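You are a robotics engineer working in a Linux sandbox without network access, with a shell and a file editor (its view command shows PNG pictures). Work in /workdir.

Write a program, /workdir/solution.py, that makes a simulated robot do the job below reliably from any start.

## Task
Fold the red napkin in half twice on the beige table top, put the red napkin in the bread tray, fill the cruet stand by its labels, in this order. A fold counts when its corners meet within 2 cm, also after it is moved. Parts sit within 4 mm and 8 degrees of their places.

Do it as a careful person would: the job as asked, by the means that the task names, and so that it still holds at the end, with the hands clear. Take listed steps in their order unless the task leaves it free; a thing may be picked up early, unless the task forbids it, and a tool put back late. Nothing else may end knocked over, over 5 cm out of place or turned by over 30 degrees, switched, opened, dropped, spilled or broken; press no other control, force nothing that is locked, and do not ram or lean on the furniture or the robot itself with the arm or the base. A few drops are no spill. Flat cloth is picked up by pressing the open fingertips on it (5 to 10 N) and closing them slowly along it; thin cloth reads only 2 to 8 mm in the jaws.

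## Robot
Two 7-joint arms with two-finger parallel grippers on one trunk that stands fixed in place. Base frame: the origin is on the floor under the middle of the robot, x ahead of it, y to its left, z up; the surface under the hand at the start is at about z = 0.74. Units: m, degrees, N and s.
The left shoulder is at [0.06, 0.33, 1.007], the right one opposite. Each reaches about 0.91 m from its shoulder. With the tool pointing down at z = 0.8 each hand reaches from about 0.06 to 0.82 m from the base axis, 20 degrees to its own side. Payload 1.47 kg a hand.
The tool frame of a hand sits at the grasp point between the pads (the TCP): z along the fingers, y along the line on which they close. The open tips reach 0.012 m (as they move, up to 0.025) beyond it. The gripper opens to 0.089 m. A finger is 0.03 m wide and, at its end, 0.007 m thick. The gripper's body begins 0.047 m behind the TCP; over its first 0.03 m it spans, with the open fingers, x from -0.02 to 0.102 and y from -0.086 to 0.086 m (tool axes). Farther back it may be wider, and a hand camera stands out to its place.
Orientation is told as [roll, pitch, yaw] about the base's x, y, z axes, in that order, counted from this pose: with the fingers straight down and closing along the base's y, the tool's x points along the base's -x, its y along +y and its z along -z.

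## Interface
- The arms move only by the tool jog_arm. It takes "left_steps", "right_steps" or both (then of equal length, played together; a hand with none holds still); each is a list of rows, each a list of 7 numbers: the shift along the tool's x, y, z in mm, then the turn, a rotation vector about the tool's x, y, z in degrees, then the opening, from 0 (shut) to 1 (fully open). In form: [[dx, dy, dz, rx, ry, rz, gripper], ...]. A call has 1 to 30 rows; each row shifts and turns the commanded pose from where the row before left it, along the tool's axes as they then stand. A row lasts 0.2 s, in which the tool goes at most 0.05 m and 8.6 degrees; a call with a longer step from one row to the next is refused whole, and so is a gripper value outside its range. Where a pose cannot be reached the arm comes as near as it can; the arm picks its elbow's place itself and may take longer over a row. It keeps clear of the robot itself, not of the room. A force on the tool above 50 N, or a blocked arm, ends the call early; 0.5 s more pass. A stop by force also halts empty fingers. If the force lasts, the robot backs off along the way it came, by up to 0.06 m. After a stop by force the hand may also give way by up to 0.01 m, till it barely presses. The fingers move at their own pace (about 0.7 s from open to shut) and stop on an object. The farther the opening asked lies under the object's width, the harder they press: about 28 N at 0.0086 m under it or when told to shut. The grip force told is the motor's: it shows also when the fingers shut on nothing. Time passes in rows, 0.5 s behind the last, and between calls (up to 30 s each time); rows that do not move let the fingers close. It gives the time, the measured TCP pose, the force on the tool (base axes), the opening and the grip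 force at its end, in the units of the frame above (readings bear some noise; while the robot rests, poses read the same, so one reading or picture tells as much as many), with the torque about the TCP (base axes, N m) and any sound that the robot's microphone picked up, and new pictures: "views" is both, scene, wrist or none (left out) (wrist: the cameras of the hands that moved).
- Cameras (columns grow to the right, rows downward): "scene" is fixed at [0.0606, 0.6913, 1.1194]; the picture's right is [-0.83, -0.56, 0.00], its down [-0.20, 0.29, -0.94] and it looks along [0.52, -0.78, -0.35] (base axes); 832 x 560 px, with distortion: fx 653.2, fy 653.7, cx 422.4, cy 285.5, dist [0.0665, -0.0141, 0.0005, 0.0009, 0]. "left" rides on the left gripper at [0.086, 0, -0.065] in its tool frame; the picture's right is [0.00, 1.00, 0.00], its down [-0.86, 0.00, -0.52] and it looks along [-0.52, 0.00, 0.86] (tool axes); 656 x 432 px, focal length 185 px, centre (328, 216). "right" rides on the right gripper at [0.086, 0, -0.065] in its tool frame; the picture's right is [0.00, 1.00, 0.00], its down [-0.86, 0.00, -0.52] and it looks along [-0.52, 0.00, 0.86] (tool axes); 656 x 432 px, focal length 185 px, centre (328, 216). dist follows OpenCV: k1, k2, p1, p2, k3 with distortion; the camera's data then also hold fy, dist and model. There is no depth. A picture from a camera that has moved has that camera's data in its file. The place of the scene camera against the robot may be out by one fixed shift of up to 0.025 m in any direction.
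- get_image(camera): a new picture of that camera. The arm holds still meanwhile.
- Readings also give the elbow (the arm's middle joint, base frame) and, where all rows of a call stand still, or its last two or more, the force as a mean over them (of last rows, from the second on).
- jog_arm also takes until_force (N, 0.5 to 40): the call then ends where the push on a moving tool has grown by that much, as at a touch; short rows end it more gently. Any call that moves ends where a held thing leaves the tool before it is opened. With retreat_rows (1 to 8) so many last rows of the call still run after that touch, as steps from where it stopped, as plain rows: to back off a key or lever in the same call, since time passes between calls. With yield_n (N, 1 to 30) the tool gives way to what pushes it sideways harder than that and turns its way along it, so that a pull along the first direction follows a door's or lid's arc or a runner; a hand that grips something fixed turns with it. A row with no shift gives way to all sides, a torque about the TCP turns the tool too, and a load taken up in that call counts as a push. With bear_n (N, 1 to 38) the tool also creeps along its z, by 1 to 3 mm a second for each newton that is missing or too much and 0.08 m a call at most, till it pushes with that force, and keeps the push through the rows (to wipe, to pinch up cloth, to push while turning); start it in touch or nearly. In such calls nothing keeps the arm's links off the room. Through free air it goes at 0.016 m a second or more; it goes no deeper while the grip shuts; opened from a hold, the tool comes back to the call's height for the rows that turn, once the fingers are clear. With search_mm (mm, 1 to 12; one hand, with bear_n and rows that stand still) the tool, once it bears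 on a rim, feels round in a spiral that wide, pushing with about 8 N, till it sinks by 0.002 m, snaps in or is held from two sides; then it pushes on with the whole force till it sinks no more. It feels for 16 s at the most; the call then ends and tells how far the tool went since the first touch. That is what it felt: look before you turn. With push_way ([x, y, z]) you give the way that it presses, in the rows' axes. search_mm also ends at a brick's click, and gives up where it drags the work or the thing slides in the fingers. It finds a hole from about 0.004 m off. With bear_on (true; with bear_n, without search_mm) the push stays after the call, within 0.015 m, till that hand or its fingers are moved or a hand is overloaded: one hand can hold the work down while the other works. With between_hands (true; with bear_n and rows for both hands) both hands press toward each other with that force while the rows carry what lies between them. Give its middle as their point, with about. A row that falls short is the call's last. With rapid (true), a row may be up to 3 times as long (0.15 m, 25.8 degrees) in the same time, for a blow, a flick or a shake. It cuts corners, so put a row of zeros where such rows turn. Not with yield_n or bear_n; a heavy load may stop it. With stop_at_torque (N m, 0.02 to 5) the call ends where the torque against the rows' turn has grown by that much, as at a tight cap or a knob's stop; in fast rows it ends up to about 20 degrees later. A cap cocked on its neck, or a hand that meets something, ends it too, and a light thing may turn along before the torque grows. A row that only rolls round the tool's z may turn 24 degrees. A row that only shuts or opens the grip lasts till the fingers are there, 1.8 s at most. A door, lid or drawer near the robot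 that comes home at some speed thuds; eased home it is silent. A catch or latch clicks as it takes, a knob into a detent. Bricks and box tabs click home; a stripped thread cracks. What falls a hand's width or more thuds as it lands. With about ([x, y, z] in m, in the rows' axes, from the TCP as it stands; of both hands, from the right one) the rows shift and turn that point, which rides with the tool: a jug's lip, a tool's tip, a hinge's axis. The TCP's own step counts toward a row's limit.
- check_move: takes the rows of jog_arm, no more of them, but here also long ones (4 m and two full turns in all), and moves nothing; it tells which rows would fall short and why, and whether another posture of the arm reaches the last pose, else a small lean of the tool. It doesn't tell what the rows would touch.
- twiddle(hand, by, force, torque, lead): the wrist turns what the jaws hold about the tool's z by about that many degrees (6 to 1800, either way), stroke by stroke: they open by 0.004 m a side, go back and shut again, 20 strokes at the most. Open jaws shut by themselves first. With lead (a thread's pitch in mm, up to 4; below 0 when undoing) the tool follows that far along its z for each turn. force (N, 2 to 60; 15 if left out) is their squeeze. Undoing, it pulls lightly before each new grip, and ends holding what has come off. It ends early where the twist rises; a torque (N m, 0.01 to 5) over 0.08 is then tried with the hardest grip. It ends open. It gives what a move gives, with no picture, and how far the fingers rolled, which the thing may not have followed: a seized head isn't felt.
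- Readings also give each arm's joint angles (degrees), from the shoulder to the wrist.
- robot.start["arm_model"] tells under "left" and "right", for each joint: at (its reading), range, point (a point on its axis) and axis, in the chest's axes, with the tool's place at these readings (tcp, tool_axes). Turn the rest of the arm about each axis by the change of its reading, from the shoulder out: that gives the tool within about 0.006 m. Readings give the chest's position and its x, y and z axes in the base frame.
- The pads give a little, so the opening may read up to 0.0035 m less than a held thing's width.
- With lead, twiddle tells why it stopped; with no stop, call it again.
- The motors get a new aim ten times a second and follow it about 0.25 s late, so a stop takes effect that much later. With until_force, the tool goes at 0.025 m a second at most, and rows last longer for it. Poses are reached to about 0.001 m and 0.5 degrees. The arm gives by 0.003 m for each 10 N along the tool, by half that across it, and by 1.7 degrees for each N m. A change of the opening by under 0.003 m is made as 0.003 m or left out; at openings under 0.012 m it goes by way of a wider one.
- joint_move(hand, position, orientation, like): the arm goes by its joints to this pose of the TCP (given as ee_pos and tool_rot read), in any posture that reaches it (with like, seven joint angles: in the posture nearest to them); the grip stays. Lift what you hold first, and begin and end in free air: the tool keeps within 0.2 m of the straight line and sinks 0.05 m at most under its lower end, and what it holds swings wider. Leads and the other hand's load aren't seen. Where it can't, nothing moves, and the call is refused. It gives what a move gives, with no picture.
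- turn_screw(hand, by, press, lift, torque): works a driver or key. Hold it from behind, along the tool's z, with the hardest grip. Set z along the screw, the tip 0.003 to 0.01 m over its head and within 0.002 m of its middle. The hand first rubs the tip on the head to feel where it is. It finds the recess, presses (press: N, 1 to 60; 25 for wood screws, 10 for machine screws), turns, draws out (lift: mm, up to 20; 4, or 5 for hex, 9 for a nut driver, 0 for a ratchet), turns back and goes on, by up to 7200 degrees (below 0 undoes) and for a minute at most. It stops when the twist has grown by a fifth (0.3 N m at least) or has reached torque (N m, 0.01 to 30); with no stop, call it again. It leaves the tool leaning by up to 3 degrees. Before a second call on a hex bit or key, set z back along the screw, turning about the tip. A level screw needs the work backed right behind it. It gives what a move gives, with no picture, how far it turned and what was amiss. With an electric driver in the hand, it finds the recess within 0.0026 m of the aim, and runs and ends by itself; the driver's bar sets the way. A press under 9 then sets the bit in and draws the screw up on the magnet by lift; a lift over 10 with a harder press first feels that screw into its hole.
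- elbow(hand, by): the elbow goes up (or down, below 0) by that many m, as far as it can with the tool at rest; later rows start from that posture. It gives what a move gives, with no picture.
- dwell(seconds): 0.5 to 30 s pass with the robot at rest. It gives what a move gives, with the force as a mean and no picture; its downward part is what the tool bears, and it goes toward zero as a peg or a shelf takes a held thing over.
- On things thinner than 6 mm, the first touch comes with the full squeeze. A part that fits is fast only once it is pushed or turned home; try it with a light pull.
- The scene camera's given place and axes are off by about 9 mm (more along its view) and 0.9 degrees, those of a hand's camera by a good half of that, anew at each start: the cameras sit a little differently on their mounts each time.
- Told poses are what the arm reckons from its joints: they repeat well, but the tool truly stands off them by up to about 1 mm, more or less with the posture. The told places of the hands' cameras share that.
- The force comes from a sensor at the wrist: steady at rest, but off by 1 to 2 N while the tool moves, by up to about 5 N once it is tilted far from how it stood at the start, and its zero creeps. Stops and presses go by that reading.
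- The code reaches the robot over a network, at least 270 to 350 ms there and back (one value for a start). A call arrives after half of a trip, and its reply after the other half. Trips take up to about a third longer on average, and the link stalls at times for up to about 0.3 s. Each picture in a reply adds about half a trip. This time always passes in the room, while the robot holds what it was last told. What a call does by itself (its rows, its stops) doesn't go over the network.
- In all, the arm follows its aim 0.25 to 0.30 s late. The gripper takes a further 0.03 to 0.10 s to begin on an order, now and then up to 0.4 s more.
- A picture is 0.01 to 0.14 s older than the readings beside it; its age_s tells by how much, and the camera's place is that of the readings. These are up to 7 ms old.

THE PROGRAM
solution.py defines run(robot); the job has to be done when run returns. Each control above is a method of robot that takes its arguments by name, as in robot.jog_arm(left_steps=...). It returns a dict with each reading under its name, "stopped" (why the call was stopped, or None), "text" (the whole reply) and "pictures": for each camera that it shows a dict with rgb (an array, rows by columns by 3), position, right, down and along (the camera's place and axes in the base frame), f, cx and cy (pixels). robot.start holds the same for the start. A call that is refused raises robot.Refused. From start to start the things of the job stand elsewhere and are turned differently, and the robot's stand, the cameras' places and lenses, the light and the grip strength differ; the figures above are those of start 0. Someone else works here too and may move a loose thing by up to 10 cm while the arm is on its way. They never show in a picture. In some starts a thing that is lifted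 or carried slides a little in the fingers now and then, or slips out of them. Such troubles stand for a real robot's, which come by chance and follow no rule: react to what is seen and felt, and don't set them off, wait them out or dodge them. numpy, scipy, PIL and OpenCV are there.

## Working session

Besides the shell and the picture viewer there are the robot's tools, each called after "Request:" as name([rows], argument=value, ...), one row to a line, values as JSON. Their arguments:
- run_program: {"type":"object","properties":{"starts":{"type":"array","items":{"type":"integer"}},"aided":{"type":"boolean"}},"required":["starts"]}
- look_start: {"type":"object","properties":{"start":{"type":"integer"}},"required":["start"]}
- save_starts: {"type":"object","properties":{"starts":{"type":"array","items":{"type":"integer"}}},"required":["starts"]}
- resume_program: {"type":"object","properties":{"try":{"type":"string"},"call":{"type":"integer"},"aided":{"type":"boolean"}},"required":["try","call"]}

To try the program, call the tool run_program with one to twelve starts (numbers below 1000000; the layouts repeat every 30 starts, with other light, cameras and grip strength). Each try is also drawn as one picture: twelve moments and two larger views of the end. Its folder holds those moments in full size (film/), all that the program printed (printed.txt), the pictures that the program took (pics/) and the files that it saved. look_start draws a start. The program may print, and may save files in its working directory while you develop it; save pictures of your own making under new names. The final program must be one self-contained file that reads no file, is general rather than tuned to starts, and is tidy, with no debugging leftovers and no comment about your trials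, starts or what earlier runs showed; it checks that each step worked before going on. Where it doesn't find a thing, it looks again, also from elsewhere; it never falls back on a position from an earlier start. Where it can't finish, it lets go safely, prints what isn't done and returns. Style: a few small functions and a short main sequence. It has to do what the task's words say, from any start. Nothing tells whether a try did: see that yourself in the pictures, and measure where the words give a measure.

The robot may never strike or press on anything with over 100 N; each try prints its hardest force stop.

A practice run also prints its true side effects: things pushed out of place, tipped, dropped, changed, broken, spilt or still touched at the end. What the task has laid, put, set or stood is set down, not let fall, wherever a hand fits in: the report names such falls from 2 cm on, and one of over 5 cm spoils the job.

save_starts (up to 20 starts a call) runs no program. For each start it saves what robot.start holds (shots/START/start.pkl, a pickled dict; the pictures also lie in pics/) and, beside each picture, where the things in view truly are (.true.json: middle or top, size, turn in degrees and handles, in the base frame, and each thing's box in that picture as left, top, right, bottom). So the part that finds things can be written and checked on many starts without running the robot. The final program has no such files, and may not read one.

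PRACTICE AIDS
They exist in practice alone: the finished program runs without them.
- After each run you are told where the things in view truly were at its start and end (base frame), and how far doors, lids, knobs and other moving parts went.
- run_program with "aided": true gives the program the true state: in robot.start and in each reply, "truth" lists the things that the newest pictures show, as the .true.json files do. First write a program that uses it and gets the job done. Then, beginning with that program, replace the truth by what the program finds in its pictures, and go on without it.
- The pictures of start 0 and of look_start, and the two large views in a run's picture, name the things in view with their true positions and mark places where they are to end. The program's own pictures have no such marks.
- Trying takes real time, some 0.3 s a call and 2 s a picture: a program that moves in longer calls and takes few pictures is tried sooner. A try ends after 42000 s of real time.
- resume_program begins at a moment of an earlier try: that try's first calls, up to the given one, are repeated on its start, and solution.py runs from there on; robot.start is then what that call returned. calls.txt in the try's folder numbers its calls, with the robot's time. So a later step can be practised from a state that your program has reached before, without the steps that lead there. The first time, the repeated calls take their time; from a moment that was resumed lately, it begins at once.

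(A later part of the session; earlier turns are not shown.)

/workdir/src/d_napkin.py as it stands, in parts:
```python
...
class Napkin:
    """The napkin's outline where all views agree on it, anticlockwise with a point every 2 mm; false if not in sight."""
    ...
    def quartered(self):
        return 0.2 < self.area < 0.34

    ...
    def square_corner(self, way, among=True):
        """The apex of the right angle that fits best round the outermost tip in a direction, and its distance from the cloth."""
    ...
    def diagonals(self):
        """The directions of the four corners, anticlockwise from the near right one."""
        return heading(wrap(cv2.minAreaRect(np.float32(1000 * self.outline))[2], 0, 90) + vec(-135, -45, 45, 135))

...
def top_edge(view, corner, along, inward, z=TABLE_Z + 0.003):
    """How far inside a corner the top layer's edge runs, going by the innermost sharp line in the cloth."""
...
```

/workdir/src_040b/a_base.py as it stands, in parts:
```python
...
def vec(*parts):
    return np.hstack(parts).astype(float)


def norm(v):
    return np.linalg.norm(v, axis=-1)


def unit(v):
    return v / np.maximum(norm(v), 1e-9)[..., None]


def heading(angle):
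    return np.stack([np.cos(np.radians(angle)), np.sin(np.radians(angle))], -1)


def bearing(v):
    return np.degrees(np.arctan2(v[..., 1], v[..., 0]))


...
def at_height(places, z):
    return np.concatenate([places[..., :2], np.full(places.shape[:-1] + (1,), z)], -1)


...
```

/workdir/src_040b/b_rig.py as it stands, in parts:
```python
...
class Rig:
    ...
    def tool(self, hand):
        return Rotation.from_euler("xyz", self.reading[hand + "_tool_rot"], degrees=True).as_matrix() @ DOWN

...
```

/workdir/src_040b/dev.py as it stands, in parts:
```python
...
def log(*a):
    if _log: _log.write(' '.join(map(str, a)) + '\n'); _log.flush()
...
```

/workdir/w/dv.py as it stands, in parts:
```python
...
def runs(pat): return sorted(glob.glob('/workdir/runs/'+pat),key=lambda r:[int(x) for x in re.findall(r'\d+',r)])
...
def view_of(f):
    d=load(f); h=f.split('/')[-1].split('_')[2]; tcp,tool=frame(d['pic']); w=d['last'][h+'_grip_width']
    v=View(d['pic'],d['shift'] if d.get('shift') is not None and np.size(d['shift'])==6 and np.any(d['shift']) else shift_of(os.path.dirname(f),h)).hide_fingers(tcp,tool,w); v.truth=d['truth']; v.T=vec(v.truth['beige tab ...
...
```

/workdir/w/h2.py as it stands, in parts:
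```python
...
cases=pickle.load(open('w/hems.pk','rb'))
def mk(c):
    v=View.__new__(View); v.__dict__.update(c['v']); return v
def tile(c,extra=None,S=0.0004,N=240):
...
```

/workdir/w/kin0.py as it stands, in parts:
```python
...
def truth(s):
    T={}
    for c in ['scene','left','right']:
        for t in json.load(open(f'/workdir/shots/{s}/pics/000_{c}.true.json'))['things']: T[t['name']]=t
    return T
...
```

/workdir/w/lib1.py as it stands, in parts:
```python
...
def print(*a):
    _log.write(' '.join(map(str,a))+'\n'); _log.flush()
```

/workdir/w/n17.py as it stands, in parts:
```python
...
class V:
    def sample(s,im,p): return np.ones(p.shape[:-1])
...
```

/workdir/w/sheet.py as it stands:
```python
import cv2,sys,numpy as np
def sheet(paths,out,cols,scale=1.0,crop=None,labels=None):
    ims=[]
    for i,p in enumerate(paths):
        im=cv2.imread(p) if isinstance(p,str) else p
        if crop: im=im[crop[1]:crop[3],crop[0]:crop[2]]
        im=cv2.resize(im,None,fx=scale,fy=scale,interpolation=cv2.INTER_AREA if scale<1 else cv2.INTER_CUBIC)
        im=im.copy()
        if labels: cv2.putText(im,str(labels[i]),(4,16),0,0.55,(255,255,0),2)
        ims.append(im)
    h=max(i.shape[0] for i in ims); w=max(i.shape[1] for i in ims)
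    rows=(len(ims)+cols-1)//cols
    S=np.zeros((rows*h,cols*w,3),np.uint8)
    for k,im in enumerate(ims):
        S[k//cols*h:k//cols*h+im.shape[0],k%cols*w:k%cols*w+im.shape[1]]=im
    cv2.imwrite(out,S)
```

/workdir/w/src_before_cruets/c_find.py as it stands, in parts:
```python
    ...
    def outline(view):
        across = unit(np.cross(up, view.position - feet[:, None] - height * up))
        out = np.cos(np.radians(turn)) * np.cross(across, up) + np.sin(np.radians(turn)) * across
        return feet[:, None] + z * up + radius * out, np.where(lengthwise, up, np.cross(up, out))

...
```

View /workdir/w/a.jpg

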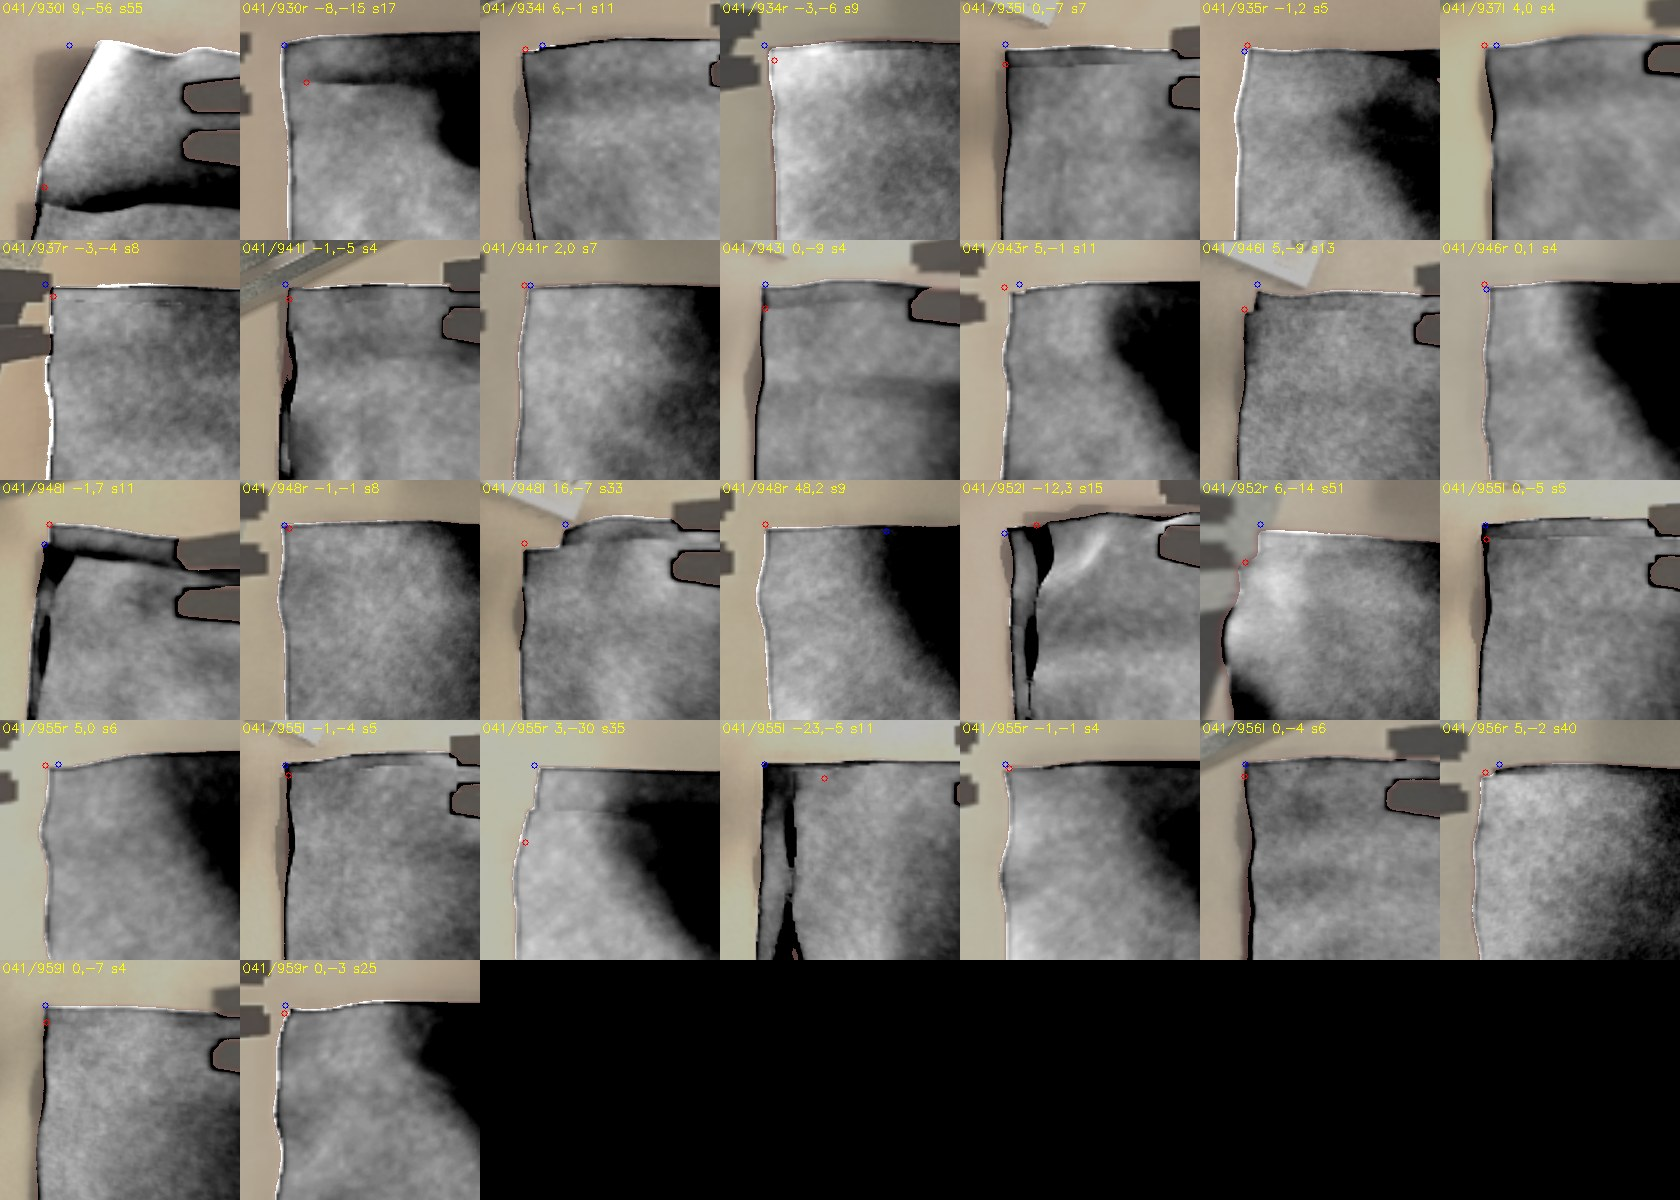

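```bash
cd /workdir; cat > w/h3.py <<'E'
exec(open('w/h2.py').read().split("if __name__")[0])
R=[]
for c in cases:
    v=mk(c); n=Napkin([v],c['middle']); w=c['ways']; z=.742
    d=(c['T']-c['B'])[:2]@w.T*1e3; row=[*d]
    for k in (.2,.35,.5,.7):
        tips=n.outline[(n.outline@(w+k*w[::-1]).T).argmax(0)]; outer=(tips@w.T).max(0)@w
        te=[top_edge(v,outer,-al,-out,z) for out,al in (w,w[::-1])]; top=outer-np.array(te)@w
        P=np.vstack([tips,top]); row+=[1e3*norm(P[:,None]-P).max()]
        if k==.5: extra=[*(1e3*np.array(te)),1e3*norm(tips[0]-tips[1])]
    R.append(row+extra+[1e3*n.square_corner(unit(w.sum(0)))[1]])
R=np.array(R); np.save('w/h3.npy',R); t=norm(R[:,:2])
for i in np.argsort(t):
    if t[i]>13 or R[i,2:6].max()>15: print(cases[i]['name'],R[i].round().astype(int))
for k in range(4):
    for th in (15,18,21): print(k,th,'false alarm',((t<13)&(R[:,2+k]>th)).sum(),'/',(t<13).sum(),'miss',((t>19)&(R[:,2+k]<=th)).sum(),'/',(t>19).sum())
E
python3 w/h3.py
```

```text
041/959r [ 0 -4 27  8  8  8 -6 -2  2 11]
040/911l [ 2 -4 15 12  8  5 -1  2  8  8]
040/922r [ 5  0 25  7  8  8 -6 -2  2  7]
040/911r [ 5  0 21 21 19 17 -6 11 14  9]
041/956r [ 6 -3 42  9  9  7 -6 -2  4  9]
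040/905l [ 2 -6 47 43  6  4 -2  0  6 15]
039/884r [ 4 -5 16 13 12 12 -6 -1  8  9]
039/888r [ 3 -6 46  4  4  4  0 -2  3 12]
041/948l [-2  8 13 10 52 52 51 11  2  4]
040/919l [-8  2 37 10  9  9  8 -2  2  7]
040/900r [ 2 -8 20 20 19 19  0 19  2  4]
040/902l [ 5  7 31  6  6  5 -3  0  4 10]
040/923r [  2 -10  17  16   7   7  -6  -1   2   7]
040/919l [-9  6 30 24  8  8  1 -6  2 12]
040/911l [ 5 10 53 53 52 52 52 -1  4  5]
039/870l [-11   5  19  17  12  12   9  -6   2   7]
040/907r [  3 -12  15   6   4   6  -2  -2   2   7]
039/874r [12 -3 29 10 10  6 -6 -6  2  8]
040/905l [12 -2 53 22 18  6  1  4 18 15]
040/913l [-11   6  40  25  20  16  10  -1  20  12]
040/923r [  9 -10   9   9   0   0   0   0   0   2]
040/916r [ -2 -13   8   8   6   6  -6   0   0   1]
041/952l [-13   3  19  15  16  16  14  -6   2   6]
040/919l [-13   2  50  50  50  50  21  46   4   3]
040/922r [  3 -13  17   5   5   5  -3   0   2   9]
040/905r [11 -8 36 12  2  2  0 -1  2 12]
040/915r [  7 -11  20  16   9   6  -6  -2   4   9]
040/905r [10 -9 40 12  4  4  0  4  2 14]
040/919l [11 -8 22 17 15  3 -1  4 15  9]
040/915l [-3 14 18  4  4  4 -2 -2  2  4]
040/900r [ 11 -10  18  12  12  12  -6   9   2   8]
040/923r [13 -9 22 20 20 10 -6 -1 17 11]
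041/952r [  6 -15  51  50   2   1   0   1   2  11]
039/871r [-14   9  17  15  15  15   0   1  15  10]
039/881l [-14  -9  15   9   9   9   8  -3   4   5]
040/923l [-13  10  20  20  18  18  12   0  18  11]
040/900r [  9 -15  19  17  13   9  -6  10   4   8]
040/922r [ 13 -12  22  22  17  17   0   0  17  13]
041/930r [ -9 -15  17  16  15  15   1  15   4   3]
041/948l [16 -7 34 26 22  5 -1  6 22 15]
040/919r [ 10 -15  39  18  18   2   0   0  18  10]
040/902l [19  3 65 53 31 30 26 -2 22 20]
040/905r [ -1 -20  61   2   1   1   0   1   0   2]
040/911r [18 10  9  9  5  4 -3  2  2  7]
039/871l [-6 21 26  2  2  2  0  0  2  8]
040/911r [ 22  -8 175  41  41   1  40  17  35  21]
040/922l [-21 -11  29  29  29  29  12  26   2   1]
040/905r [-11 -21  16  15  15  18  -2  14   6   3]
040/913r [ 14  20 152  18  18   9  -6   0  15  11]
041/955l [-24  -5  10  10  10  10  10   0   2   4]
040/923r [ -7 -24  13  13  12  12   0  12   2   3]
040/913l [-21  16  29  29  27  25  17   2  27  17]
040/905r [-16 -21  51   9   9   9   0   8   2   6]
040/905r [  7 -27   8   6   6   6  -3   4   2   2]
040/902r [  6 -28  22  22  12  11  -3  11   2  10]
040/901l [ -5 -30   6   6   6   6   6   2   2   2]
041/955r [  4 -31  35  17  17  17  -6  16   2   9]
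040/900r [ 13 -29  71  20  20  16  -6  18   2   2]
040/922l [-25 -28  31  31  31  31  28  16   2   2]
040/902r [ 16 -36  46  44  44  19  21  21  44  23]
040/923l [-40   3  17  16  16  12  16   1   4  10]
039/881r [42 13 49  4  4  1  3  0  4 10]
040/900l [-45  -1  28  28  29  29  19  22   2   7]
041/948r [49  3  9  9  7  6 -6 -1  2  5]
040/919r [  0 -51  38  38  51  51   1  51   2   5]
041/930l [ 10 -57  57  55  54  66  50  -1  24  11]
040/923r [ -4 -63  34  34  34  32  -6  32   4   5]
0 15 false alarm 19 / 89 miss 6 / 26
0 18 false alarm 15 / 89 miss 8 / 26
0 21 false alarm 13 / 89 miss 8 / 26
1 15 false alarm 9 / 89 miss 10 / 26
1 18 false alarm 7 / 89 miss 13 / 26
1 21 false alarm 6 / 89 miss 15 / 26
2 15 false alarm 6 / 89 miss 11 / 26
2 18 false alarm 5 / 89 miss 14 / 26
2 21 false alarm 2 / 89 miss 16 / 26
3 15 false alarm 5 / 89 miss 14 / 26
3 18 false alarm 3 / 89 miss 17 / 26
3 21 false alarm 2 / 89 miss 18 / 26
```

```bash
cd /workdir; cat > w/h4.py <<'E'
exec(open('w/dv.py').read())
cases=[]
for run in runs('03[6-9]_*')+runs('040_*')+runs('041_*'):
    fs=sorted(glob.glob(run+'/shot_*_left_inspect.pkl'),key=lambda f:int(f.split('shot_')[1].split('_')[0]))
    for f in fs:
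        v=view_of(f); t=v.truth['red napkin']; c=np.array(t['own_corners']); Q=np.array(t['corners'])[:,:2]; middle=Q.mean(0)
        tray=norm(middle-v.truth['bread tray']['centre'][:2])<.1; z=.743+.004*tray
        n=Napkin([v],middle,z)
        if not n.quartered(): print('nq',f,round(n.area,2),round(1e3*norm(c[:,None]-c).max())); continue
        dg=n.diagonals(); d=dg[(dg@unit(c[:,:2].mean(0)-middle)).argmax()]
        a=heading(bearing(d)+vec(-45,45)); ty=v.tool[:2,0]; ways=a if abs(a[0]@ty)>abs(a[1]@ty) else a[::-1]
        for k in ('slopes','warmth','truth'): delattr(v,k)
        cases.append(dict(f=f,v=dict(v.__dict__),middle=middle,ways=ways,c=c,z=z,tray=tray,name=run[14:17]+'/'+run[-3:]+'tT'[int(tray)],T=c[c[:,2].argmax()],B=c[c[:,2].argmin()],seen=0))
pickle.dump(cases,open('w/insp.pk','wb')); print(len(cases))
E
python3 w/h4.py; cat > w/h5.py <<'E'
exec(open('w/h2.py').read().split("if __name__")[0].replace('hems.pk','insp.pk'))
R=[]
for c in cases:
    v=mk(c); z=c['z']; n=Napkin([v],c['middle'],z); w=c['ways']; P=c['c']; row=[1e3*norm(P[:,None]-P).max()]
    for k in (.2,.35,.5):
        tips=n.outline[(n.outline@(w+k*w[::-1]).T).argmax(0)]; outer=(tips@w.T).max(0)@w
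        te=[top_edge(v,outer,-al,-out,z) for out,al in (w,w[::-1])]; top=outer-np.array(te)@w
        P=np.vstack([tips,top]); row+=[1e3*norm(P[:,None]-P).max()]
    R.append(row+[*(1e3*np.array(te)),1e3*n.square_corner(unit(w.sum(0)))[1],1e3*n.area,*(1e3*np.ptp(n.outline@w.T,axis=0))]); c['seen']=row[3]
R=np.array(R); t=R[:,0]
for i in np.argsort(t):
    if cases[i]['tray']: print(cases[i]['name'],R[i].round().astype(int))
for k in range(3):
    for th in (9,12,15,18): print(k,th,'accepted good',((t<=20.4)&(R[:,1+k]<=th)).sum(),'/',(t<=20.4).sum(),'bad',((t>20.4)&(R[:,1+k]<=th)).sum(),'/',(t>20.4).sum())
sel=[cases[i] for i in np.argsort(t) if cases[i]['tray']][:42]
ims=[tile(c,c['c']) for c in sel]; ims+=[ims[0]*0]*(-len(ims)%7)
cv2.imwrite('w/a.jpg',np.vstack([np.hstack(ims[i:i+7]) for i in range(0,len(ims),7)]),[1,88])
E
python3 w/h5.py
```

```text
bash: 13457 Killed                     python3 w/h4.py
Traceback (most recent call last):
  File "/workdir/w/h5.py", line 1, in <module>
    exec(open('w/h2.py').read().split("if __name__")[0].replace('hems.pk','insp.pk'))
    ~~~~^^^^^^^^^^^^^^^^^^^^^^^^^^^^^^^^^^^^^^^^^^^^^^^^^^^^^^^^^^^^^^^^^^^^^^^^^^^^^
  File "<string>", line 2, in <module>
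EOFError: Ran out of input
```

View /workdir/w/a.jpg

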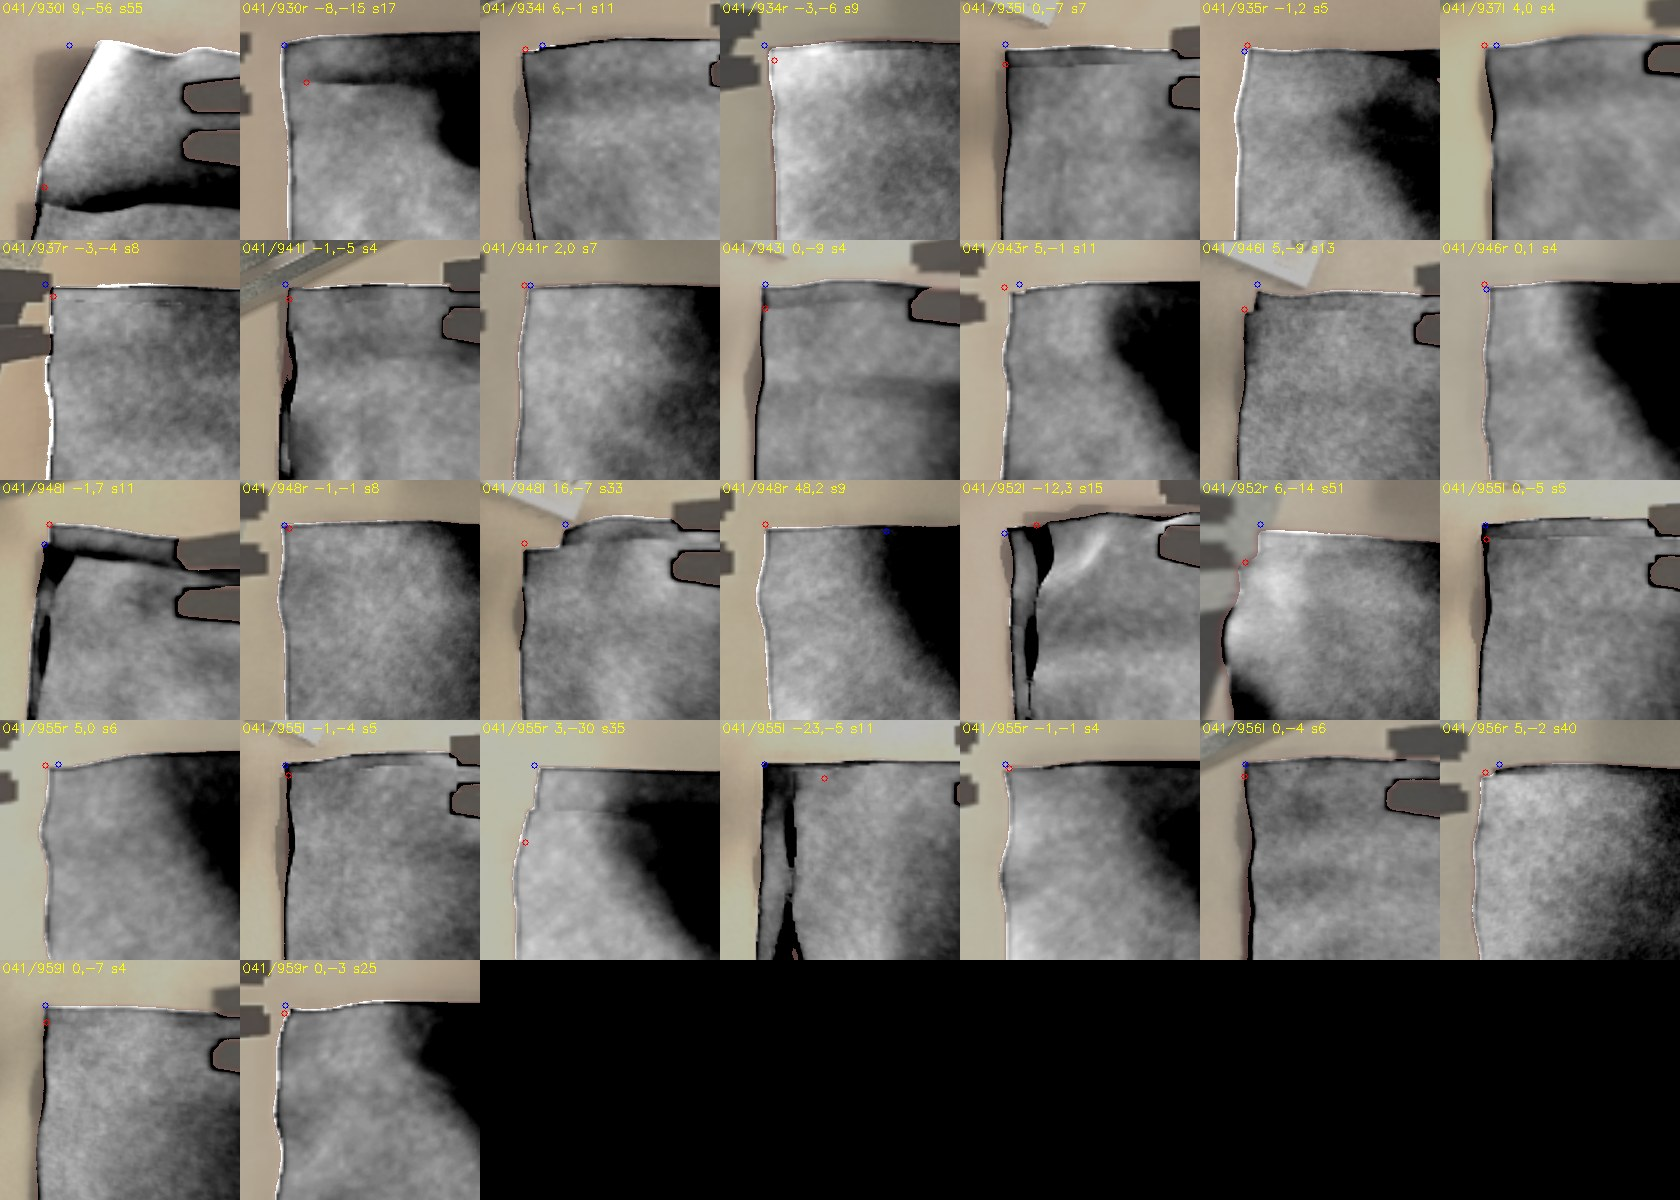

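```bash
cd /workdir; python3 - <<'E'
s=open('w/h4.py').read()
s=s.replace("for k in ('slopes','warmth','truth'): delattr(v,k)","for k in ('slopes','warmth','truth','tones','last'): delattr(v,k)\n        v.rgb=v.rgb.astype(np.uint8); v.clear=v.clear.astype(np.uint8)").replace("03[6-9]_*","03[7-9]_*")
open('w/h4.py','w').write(s)
s=open('w/h2.py').read()
s=s.replace("v.__dict__.update(c['v']); return v","v.__dict__.update(c['v']); v.rgb=np.float32(v.rgb); v.clear=np.float32(v.clear); v.tones=cv2.GaussianBlur(np.log(v.rgb+20),(0,0),.6); return v")
open('w/h2.py','w').write(s)
E
time python3 w/h4.py && python3 w/h5.py
```

```text
nq /workdir/runs/037_start811/shot_370_left_inspect.pkl 0.19 29
nq /workdir/runs/037_start811/shot_379_left_inspect.pkl 0.2 30
nq /workdir/runs/037_start811/shot_518_left_inspect.pkl 0.18 51
nq /workdir/runs/037_start811/shot_527_left_inspect.pkl 0.19 52
nq /workdir/runs/037_start812/shot_177_left_inspect.pkl 0.15 20
nq /workdir/runs/037_start812/shot_186_left_inspect.pkl 0.15 20
nq /workdir/runs/037_start815/shot_353_left_inspect.pkl 0.16 26
nq /workdir/runs/037_start815/shot_362_left_inspect.pkl 0.17 25
nq /workdir/runs/037_start815/shot_522_left_inspect.pkl 0.2 27
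nq /workdir/runs/037_start821/shot_113_left_inspect.pkl 0.2 31
nq /workdir/runs/037_start823/shot_235_left_inspect.pkl 0.17 32
nq /workdir/runs/037_start823/shot_238_left_inspect.pkl 0.17 32
nq /workdir/runs/037_start825/shot_124_left_inspect.pkl 0.14 22
nq /workdir/runs/037_start825/shot_133_left_inspect.pkl 0.13 20
nq /workdir/runs/037_start825/shot_303_left_inspect.pkl 0.14 39
nq /workdir/runs/037_start825/shot_312_left_inspect.pkl 0.13 36
nq /workdir/runs/037_start827/shot_280_left_inspect.pkl 0.14 35
nq /workdir/runs/037_start827/shot_289_left_inspect.pkl 0.14 34
nq /workdir/runs/037_start832/shot_197_left_inspect.pkl 0.13 43
nq /workdir/runs/037_start832/shot_206_left_inspect.pkl 0.13 43
nq /workdir/runs/037_start832/shot_301_left_inspect.pkl 0.12 36
nq /workdir/runs/037_start832/shot_310_left_inspect.pkl 0.12 38
nq /workdir/runs/037_start832/shot_558_left_inspect.pkl 0.12 33
nq /workdir/runs/037_start832/shot_567_left_inspect.pkl 0.12 34
nq /workdir/runs/037_start836/shot_126_left_inspect.pkl 0.11 21
nq /workdir/runs/037_start836/shot_135_left_inspect.pkl 0.12 21
nq /workdir/runs/037_start839/shot_376_left_inspect.pkl 0.14 31
nq /workdir/runs/037_start839/shot_379_left_inspect.pkl 0.14 31
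nq /workdir/runs/039_start873/shot_336_left_inspect.pkl 0.17 51
nq /workdir/runs/039_start873/shot_342_left_inspect.pkl 0.17 47
nq /workdir/runs/041_start935/shot_185_left_inspect.pkl 0.18 18
286
040/907T [  6   5   5   4  -2  -3   4 253 173 174]
039/881T [  6   8   8   7   7  -1   3 232 179 185]
038/865T [  6  28  28  28  28   0   3 222 177 178]
039/881T [  7  40  40  39   7  38   3 234 177 184]
039/870T [  7   4   4   2   2   0   5 221 175 179]
039/888T [  7   4   2   2   2   0   3 219 174 178]
039/888T [  7   9   4   4   1  -1   6 271 173 169]
039/888T [  8   2   2   2   1   1   2 225 173 180]
039/888T [  8   4   2   2   1   0   3 219 174 178]
039/888T [  8   4   4   4   4   0   4 219 175 177]
039/881T [  9  14   6   4  -1   0   5 268 170 169]
039/881T [  9  40  41  41   8  40   4 236 179 182]
038/865T [  9  25  25  24  24  -1   2 220 176 176]
038/865T [  9  25  25  23  -3  22   8 266 174 168]
038/865T [  9  27  27  27  27   5   3 219 175 176]
039/881T [ 10  41  41  41   7  41   5 232 180 181]
038/865T [ 10  25  25  25  25   0   3 218 175 177]
039/884T [ 10  11  10  10   4   0   5 224 176 185]
039/870T [ 11   7   4   4   0   4   4 227 174 186]
039/884T [ 11  11  11  11   7   1   7 227 177 186]
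040/915T [ 11   4   4   3  -2  -1   2 205 174 176]
038/865T [ 12  35  35  35  34   8   2 214 174 178]
039/874T [ 12  16  10   6   0  -3   6 264 173 168]
039/874T [ 12  14  10  10   1   2   6 214 168 174]
039/874T [ 12  15  11  11   2   5   6 225 172 181]
037/836T [ 12  14  10  10   9  -3   4 237 178 184]
039/870T [ 13   4   4   2   2   1   7 218 176 178]
039/870T [ 13   4   4   2   1   0   7 218 176 178]
040/916T [ 13   2   2   2   1   0   2 227 185 176]
039/884T [ 14  16  16  14  10   0   9 224 178 193]
037/825T [ 15  17   9   6   5   0   7 272 178 168]
037/825T [ 15  47  47  47  44  17   4 264 175 181]
039/884T [ 16  15  16  14  14  -1   2 242 184 184]
039/884T [ 16  15  14  14  14   0   2 244 183 183]
039/884T [ 16  14  13  13  13   1   2 241 181 183]
039/884T [ 16   5   2   2   0   0   3 272 172 171]
037/823T [ 16  14  14  14   5  14   3 248 172 174]
037/836T [ 16 152 151 129  49  36  12 203 152 184]
037/836T [ 16  48  46  46  -6  42  10 207 189 156]
041/941T [ 16  15  14  14  14   5   4 239 181 175]
037/827T [ 16  17  15  15   6  -2   6 244 201 177]
037/827T [ 16  20  18  18  -6   0   7 271 173 178]
039/884T [ 17  42  41  41  15  39   2 242 182 183]
039/874T [ 17   9   6   6   0   6   7 211 168 173]
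039/875T [ 17  11  11   9   9  -2   4 223 179 183]
039/874T [ 17  11  10   6   1   6   7 211 168 177]
039/875T [ 17  12  11  11  10  -1   4 223 179 183]
039/875T [ 17   7   4   2  -1   0   5 275 168 174]
039/884T [ 17  12  12  12   5   0   6 218 174 185]
037/815T [ 17  13  13  13  12  -2   3 265 197 187]
037/815T [ 17   7   6   6  -2   4   5 280 181 190]
037/839T [ 18  17  14  12  -6   9   6 245 191 184]
037/825T [ 18  13  13  13  -1   8   6 226 178 185]
041/943T [ 19  18  18  18  14  13   2 237 178 189]
039/875T [ 19  20  11  10  10   0   7 229 188 189]
037/815T [ 19  10   9   9   9  -1   3 260 208 178]
038/867T [ 19  13  13  12   0  10   5 270 173 171]
038/867T [ 19  15  14  11  11  -1   5 255 178 176]
038/851T [ 19  16  16  15  14  -6   3 231 191 180]
040/923T [ 19  22  20  19  11  -1  11 244 185 185]
038/856T [ 19  19  19  14  14  -3   8 236 182 187]
039/875T [ 19  22  12  12  12   0   6 221 187 191]
037/825T [ 19   4   2   2   2   1   2 243 177 188]
041/937T [ 20  15  14  14  14   0   2 239 185 190]
038/867T [ 20  17  16  16  15   0   5 256 179 176]
038/856T [ 20  19  19  17  13  -2   8 237 182 187]
038/856T [ 20  18  18  16  -1  11   9 263 175 171]
038/840T [ 20   4   2   2   2   2   3 240 182 190]
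037/825T [ 20  17  13  13  -2  10   8 251 172 173]
037/825T [ 20  29  10   4  -2   0   8 262 168 168]
038/867T [ 20  16  16  16  14   0   5 257 179 176]
037/823T [ 20   8   6   6   3   1   7 270 173 172]
037/823T [ 20  12  13   9   0  -6   6 271 173 170]
040/923T [ 21  22  22  22  17  -2  12 248 189 183]
037/815T [ 21   4   4   4  -2   0   3 255 183 187]
039/871T [ 21  23  23   5  -4   2   8 238 191 180]
037/821T [ 21  40  40  40   3  40   1 220 175 170]
037/812T [ 21  16  17  17  15  10   3 255 181 187]
039/871T [ 22  24  12  12  -6  -1   8 276 172 174]
039/871T [ 22  23  23   6  -4   2   8 238 187 180]
039/871T [ 22  23  22   8  -2   3   8 238 189 181]
040/911T [ 22   4   2   2   2   1   5 244 176 184]
037/812T [ 22  32  17  15   4  -2  12 247 182 154]
037/812T [ 22  28  11  10  -6   6   8 245 155 194]
039/871T [ 23  25  25   7  -3   3   8 242 190 182]
038/840T [ 23  11  16  16  14  -4   6 242 180 191]
037/832T [ 23  60  32  18  16  -6  17 256 199 175]
037/815T [ 24  20  20  20  19  14  10 249 209 177]
038/840T [ 25  21  19   7  -6   0   8 269 170 179]
038/840T [ 25  20  16  16  14  -6   6 268 184 190]
038/853T [ 25  26  26  25  -2  19  11 270 174 174]
038/853T [ 25  26  26  26  20   9  11 268 182 177]
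037/827T [ 25  22  20  20   1  20   6 271 174 187]
037/821T [ 25  33  25  14  -6  -6  10 250 176 158]
037/821T [ 25  34  21  12  -4  -2   9 257 163 178]
038/851T [ 26  23  23  23  10  22   3 233 191 183]
040/901T [ 26  12  12  12   9   9   3 248 189 184]
038/841T [ 26  55  56  56  25  50   3 218 173 179]
037/832T [ 26  27   6   6   5   4   6 255 198 192]
039/887T [ 26  27  26  26  25  -4   7 284 186 186]
040/901T [ 26  18  18  18  17   6   2 244 192 181]
037/811T [ 27  26  15  15  15  -3   7 228 188 179]
039/887T [ 27  29  27  27  26  -6   8 260 189 185]
037/827T [ 27  31  18  18  17  -2   9 234 198 177]
040/919T [ 27  46  46  44  19  40   7 258 188 179]
040/919T [ 28  36  32  32  19  27   9 255 181 183]
039/887T [ 28  17  15  15  15  -3   6 252 181 184]
037/839T [ 28  17  14  14  -1  -2  12 242 193 172]
037/839T [ 28  15  10  10  -6   2   7 265 171 173]
037/815T [ 29  31  31  13  11  -2  10 225 196 196]
037/827T [ 29  25  16  14  -2  -6   9 269 170 179]
037/827T [ 29  25  19  16  -6  -1  11 264 175 167]
039/887T [ 29  25  11  10  -6  -2   7 282 173 175]
039/887T [ 29  19  17  17  16  -6   7 250 181 184]
040/919T [ 30  29  29  26  19  18  11 254 183 182]
037/832T [ 30  28  25  25  -2  24   2 267 199 187]
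040/919T [ 31  27  27  27  18  21   5 255 182 184]
040/922T [ 31  38  37  38  26  32   9 261 196 179]
038/851T [ 31  22  21  21  20  -3   3 242 191 183]
037/832T [ 32  26   6   4   0   0   8 273 187 170]
037/832T [ 32  19  17  17   0  17   4 276 193 193]
040/900T [ 32  33   2   2  -2   0  11 288 173 187]
040/900T [ 32  30  29  29  27   6  14 259 197 192]
038/851T [ 32  23  22  22  21  -2   3 239 193 183]
037/821T [ 32  31  31  31  30  -6   4 264 173 177]
040/905T [ 32  27  27  23  13  -2  16 246 197 190]
040/913T [ 33  18  18  18  17   8   5 276 184 195]
037/810T [ 34  36  34  34  22  17  13 244 183 194]
040/901T [ 34  21  21  21  14  15   2 249 192 186]
040/905T [ 34  26  26  26   8  10  16 247 195 192]
040/900T [ 34  13  13  12  -3  11   6 288 189 175]
040/900T [ 34  17  16  16  15  -4   4 233 182 202]
039/883T [ 34  22  21  17  15  -6   6 286 187 190]
039/873T [ 35  15  11  11  -2  -2   9 210 181 183]
039/883T [ 35  21  18  18  16  -6   6 258 192 192]
039/883T [ 35  24  17  17  15  -6   7 258 192 194]
039/883T [ 36  20  18  18  16  -6   6 259 193 192]
038/841T [ 38  34  27  27  27  -3   6 276 190 172]
038/841T [ 38  36  36  36  11  36  11 253 182 198]
037/821T [ 38  50  50  50  22  50  21 233 172 168]
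037/821T [ 38  45  45  45  40   5  14 261 170 173]
037/811T [ 38  20  18  18   5   0  11 252 182 188]
037/811T [ 38  51  20  18  -2   4  10 288 194 181]
040/922T [ 39  42  40  38  28  22  19 259 195 179]
040/922T [ 39  44  44  42  -6  -6  18 290 179 186]
039/873T [ 44  44  42  42  33  16  15 232 193 181]
040/900T [ 44  42  42  22  14   0  19 220 182 192]
040/900T [ 45  45  51  44  18  41  14 215 184 186]
040/900T [ 45  43  43  23  16   1  18 220 183 191]
041/946T [ 46  13  13  14  14  -3   3 223 194 182]
037/815T [ 49  12   8   8  -4   6   4 293 180 203]
037/815T [ 49   9   8   8   0  -6   4 300 207 173]
040/900T [ 49  33  25  25  24  -6   7 211 184 181]
040/902T [ 49  54  50  49  35  18  22 287 211 204]
037/810T [ 55  41  26  12   8  -6   8 303 223 163]
037/810T [ 55  20  19  17  -2  -1  12 283 164 212]
0 9 accepted good 29 / 109 bad 18 / 177
0 12 accepted good 41 / 109 bad 24 / 177
0 15 accepted good 59 / 109 bad 36 / 177
0 18 accepted good 80 / 109 bad 49 / 177
1 9 accepted good 36 / 109 bad 30 / 177
1 12 accepted good 58 / 109 bad 40 / 177
1 15 accepted good 76 / 109 bad 53 / 177
1 18 accepted good 88 / 109 bad 78 / 177
2 9 accepted good 46 / 109 bad 39 / 177
2 12 accepted good 67 / 109 bad 54 / 177
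2 15 accepted good 83 / 109 bad 75 / 177
2 18 accepted good 93 / 109 bad 102 / 177
real	0m24.357s
user	0m42.723s
sys	0m4.838s
```

View /workdir/w/a.jpg

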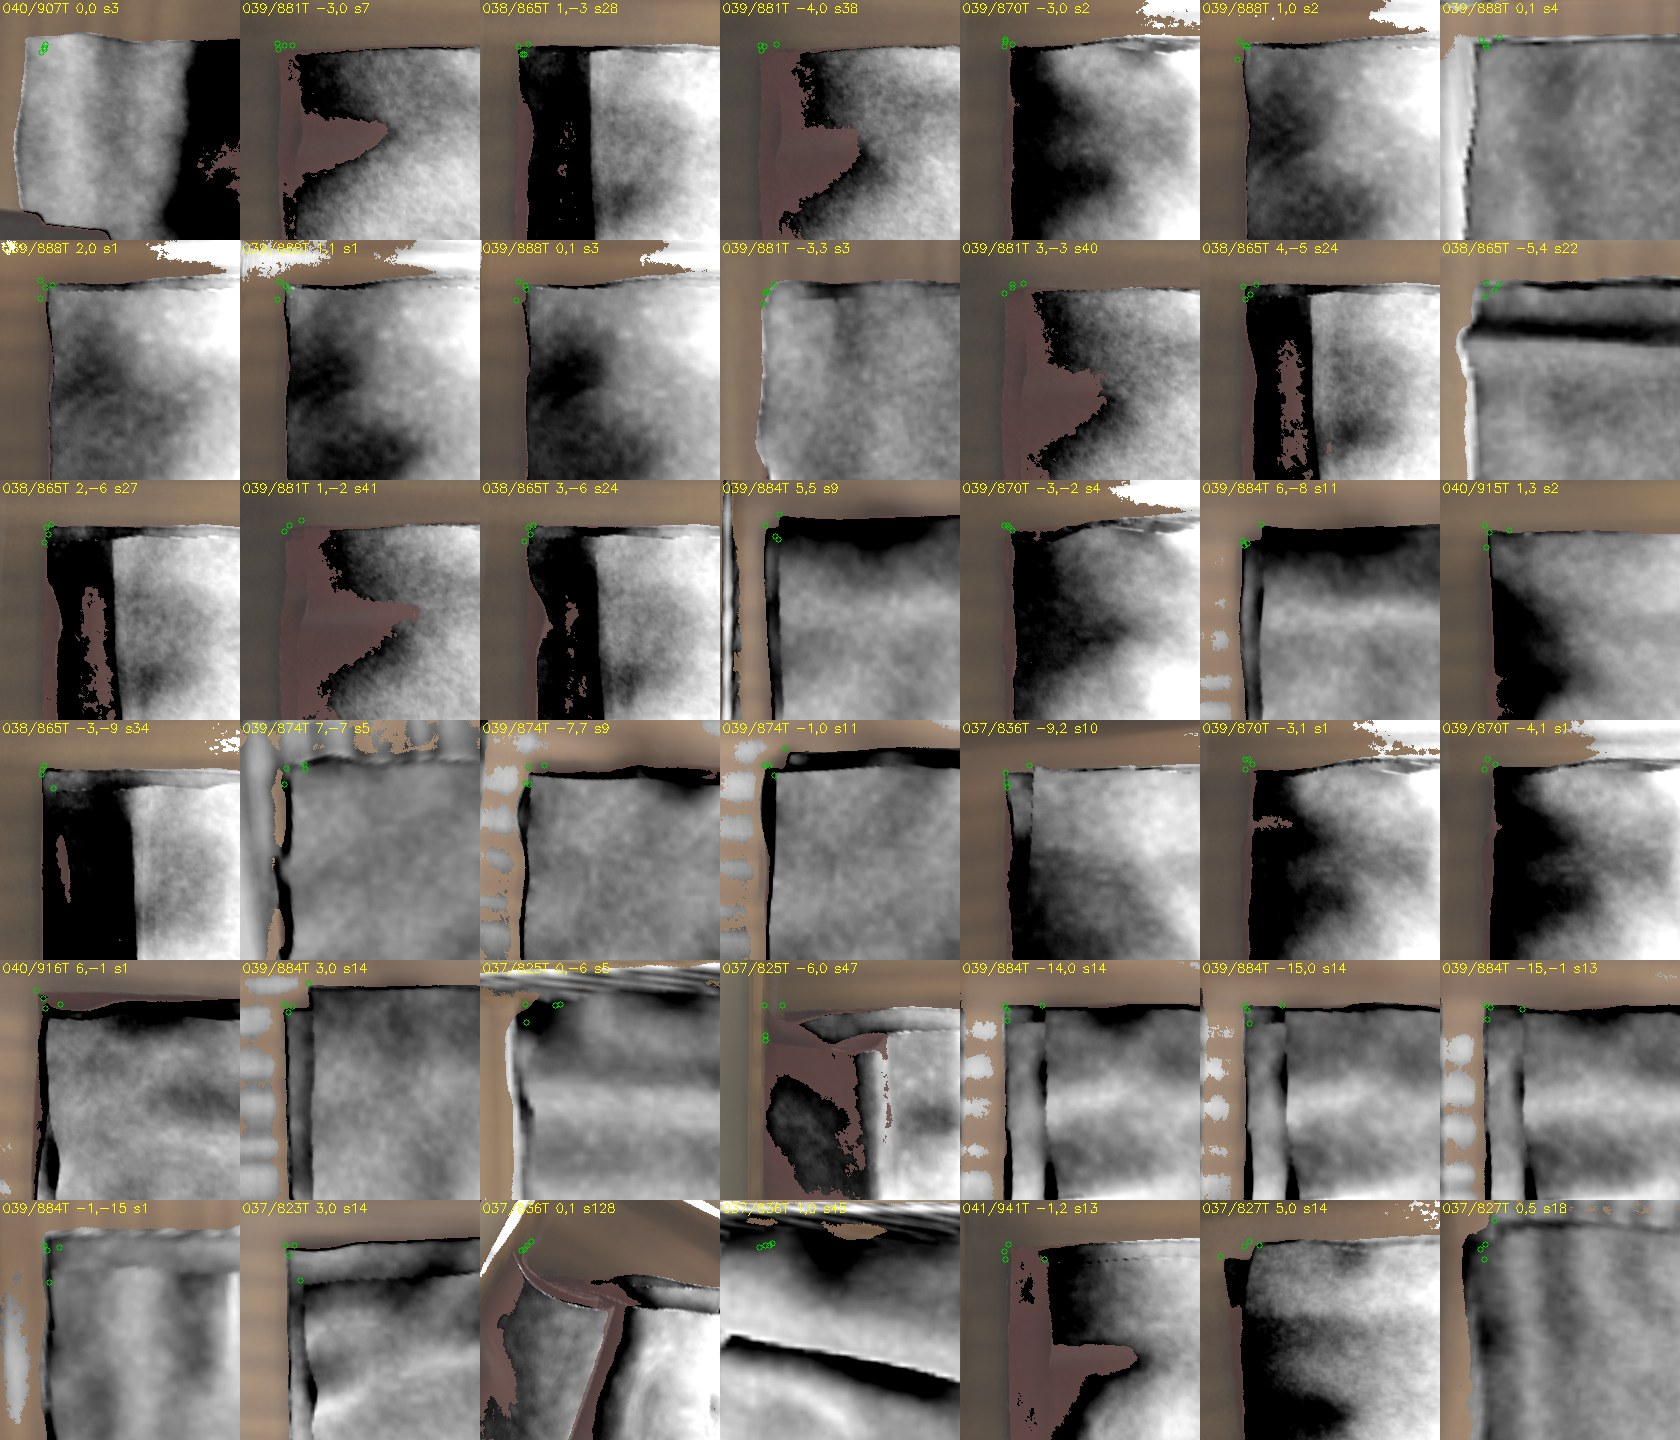

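```bash
cd /workdir; cat > w/h6.py <<'E'
exec(open('w/h2.py').read().split("if __name__")[0].replace('hems.pk','insp.pk'))
def lines(view, corner, along, inward, z):
    insets, run = np.arange(-0.006, 0.058, 0.0004), np.arange(0, 0.03, 0.0006)
    offsets = insets[:, None] + np.linspace(-0.2, 0.2, 11)[:, None, None] * run
    points = corner + (0.016 + run[:, None]) * along + offsets[..., None] * inward
    shade = view.sample(np.log(view.rgb[..., 0] + 20), at_height(points, z)).mean(-1)
    S = np.abs(gaussian_filter1d(shade, 1.6) - gaussian_filter1d(shade, 3.2)); sharp=S.max(0)
    for i in np.flatnonzero((sharp == maximum_filter1d(sharp, 11)) & (sharp > 0.01) & (insets < 0.053)&(insets>.0105)):
        s=shade[S[:,i].argmax()]
        yield insets[i], sharp[i], s[i+5:i+15].mean()-s[17:max(i-10,22)].mean(), s[i+5:i+15].mean()-s[17:max(i-10,22)].max()
out=[]
for c in cases:
    v=mk(c); z=c['z']; n=Napkin([v],c['middle'],z); w=c['ways']; P=c['c']
    tips=n.outline[(n.outline@(w+.2*w[::-1]).T).argmax(0)]; outer=(tips@w.T).max(0)@w
    for k,(o,al) in enumerate((w,w[::-1])):
        tr=(P[:,:2]@o).max()-P[:,:2]@o
        for ins,sh,st,st2 in lines(v,outer,-al,-o,z): out.append((c['name'],k,ins*1e3,sh*1e3,st*100,st2*100,tr.max()*1e3,ins<tr.max()+.008))
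for real in (True,False):
    a=np.array([o[2:7] for o in out if o[7]==real]); print(real,len(a)); print(np.percentile(a,[5,25,50,75,90,95],axis=0).round())
seen=set()
for o in out:
    if (not o[7] or o[4]>10) and (o[0],o[1],o[7]) not in seen: seen.add((o[0],o[1],o[7])); print(o[0],o[1],np.round(o[2:7]).astype(int),'' if o[7] else 'FALSE')
E
python3 w/h6.py
```

```text
True 191
[[ 11.  13. -21. -30.  13.]
 [ 13.  20.   0.  -5.  17.]
 [ 16.  34.   9.   4.  21.]
 [ 22.  60.  23.  16.  33.]
 [ 32.  87.  34.  24.  56.]
 [ 36.  97.  59.  46.  69.]]
False 58
[[ 17.  11. -25. -33.   3.]
 [ 28.  12. -12. -24.   4.]
 [ 38.  22.  24.  -5.   8.]
 [ 43.  45.  46.  34.  18.]
 [ 49. 168. 438. 285.  26.]
 [ 51. 216. 509. 346.  28.]]
037/810T 0 [20 20 56 49 16] 
037/811T 0 [16 57 14  5 20] 
037/811T 1 [12 16 13 11 19] 
037/812T 0 [16 47 12 10 19] 
037/815t 0 [ 32 167 246 246  28] 
037/815t 0 [ 40 163 509 289  28] FALSE
037/815t 1 [34 21 30 30 17] FALSE
037/815T 0 [12 81 60 32 11] 
037/815T 0 [ 19  18  23 -11  11] FALSE
037/821T 0 [30 95 13 -5 31] 
037/821t 1 [ 45  42 -16 -23   9] FALSE
037/821T 1 [40 50  3 -7  4] FALSE
037/821T 1 [13 23 54  4 19] 
037/821T 0 [ 40  32   4 -19  18] FALSE
037/825T 0 [42 11 36 17  7] FALSE
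037/827t 0 [ 30 124 180 180  29] 
037/827t 0 [ 40 123 485 221  29] FALSE
037/827t 1 [12 27 42 42 24] 
037/827T 0 [20 50 25 13 25] 
037/827t 1 [ 36  25 -29 -32  19] FALSE
037/832t 0 [ 49  23  12 -14  99] 
037/832T 0 [18 37 44 11 16] 
037/832T 1 [13 20 42 -6  4] FALSE
037/836T 0 [ 25 111 163 163   4] FALSE
037/836T 1 [ 52  28 276  35   4] FALSE
037/839t 1 [30 15 10  1 29] 
038/840T 0 [14 62 20 17 18] 
038/841T 0 [25 17 21  1 13] FALSE
038/841T 1 [ 43  47 -25 -33  15] FALSE
038/841T 0 [11 37 23 19 17] 
038/846t 1 [18 80 28  1 19] 
038/851T 0 [22 23 16 10 22] 
038/853T 0 [20 56 15  2 21] 
038/853T 1 [16 16 17  9 21] 
038/855t 0 [ 36  35 281  55  56] 
038/855t 1 [ 15  95 141 141 138] 
038/856T 0 [14 40 18 12 14] 
038/856T 1 [11 16 21 17 13] 
038/862t 1 [36 14 29 17 56] 
038/865t 1 [ 35 236 349 349 179] 
038/865T 0 [35 30 46 36  5] FALSE
038/865T 1 [18 14  1 -5  5] FALSE
039/871t 1 [15 18 20 17 19] 
039/873t 0 [13 55 34 25 45] 
039/873T 0 [33 87 12  1 36] 
039/875t 1 [49 28 43 29 19] FALSE
039/875T 0 [12 39 16 15 19] 
039/881T 1 [ 39  11 -19 -25   2] FALSE
039/884T 1 [40 38 26  2  6] FALSE
039/884t 0 [11 18 10  9 19] 
039/887T 0 [24 38 17  5 25] 
040/900T 0 [15 91 26 17 15] 
040/900t 0 [25 45 10 -5 44] 
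040/900t 1 [46 17 31  7 32] FALSE
040/901t 1 [16 30 16 -7 30] 
040/901T 0 [14 88 28 20 17] 
040/902T 0 [37 46 21  8 27] FALSE
040/902T 1 [ 53  43  -2 -18  44] FALSE
040/905t 1 [14 19 33 17 22] 
040/905T 0 [14 93 23 21 19] 
040/911t 1 [16 78 16  8 21] 
040/913t 0 [22 73 23 17 20] 
040/913T 0 [18 28 20 19 21] 
040/919T 0 [18 76 19 17 20] 
040/919T 1 [46 13  2 -7 16] FALSE
040/922T 0 [27 71 25 20 28] 
040/922T 1 [38 10  0 -4 12] FALSE
040/923t 0 [16 56 15 12 22] 
041/937T 0 [15 38 13 11 17] 
041/941T 0 [15 76 16 15 16] 
041/943T 1 [13 23 19 17 11] 
041/946t 1 [12 10 11  7 11] 
```

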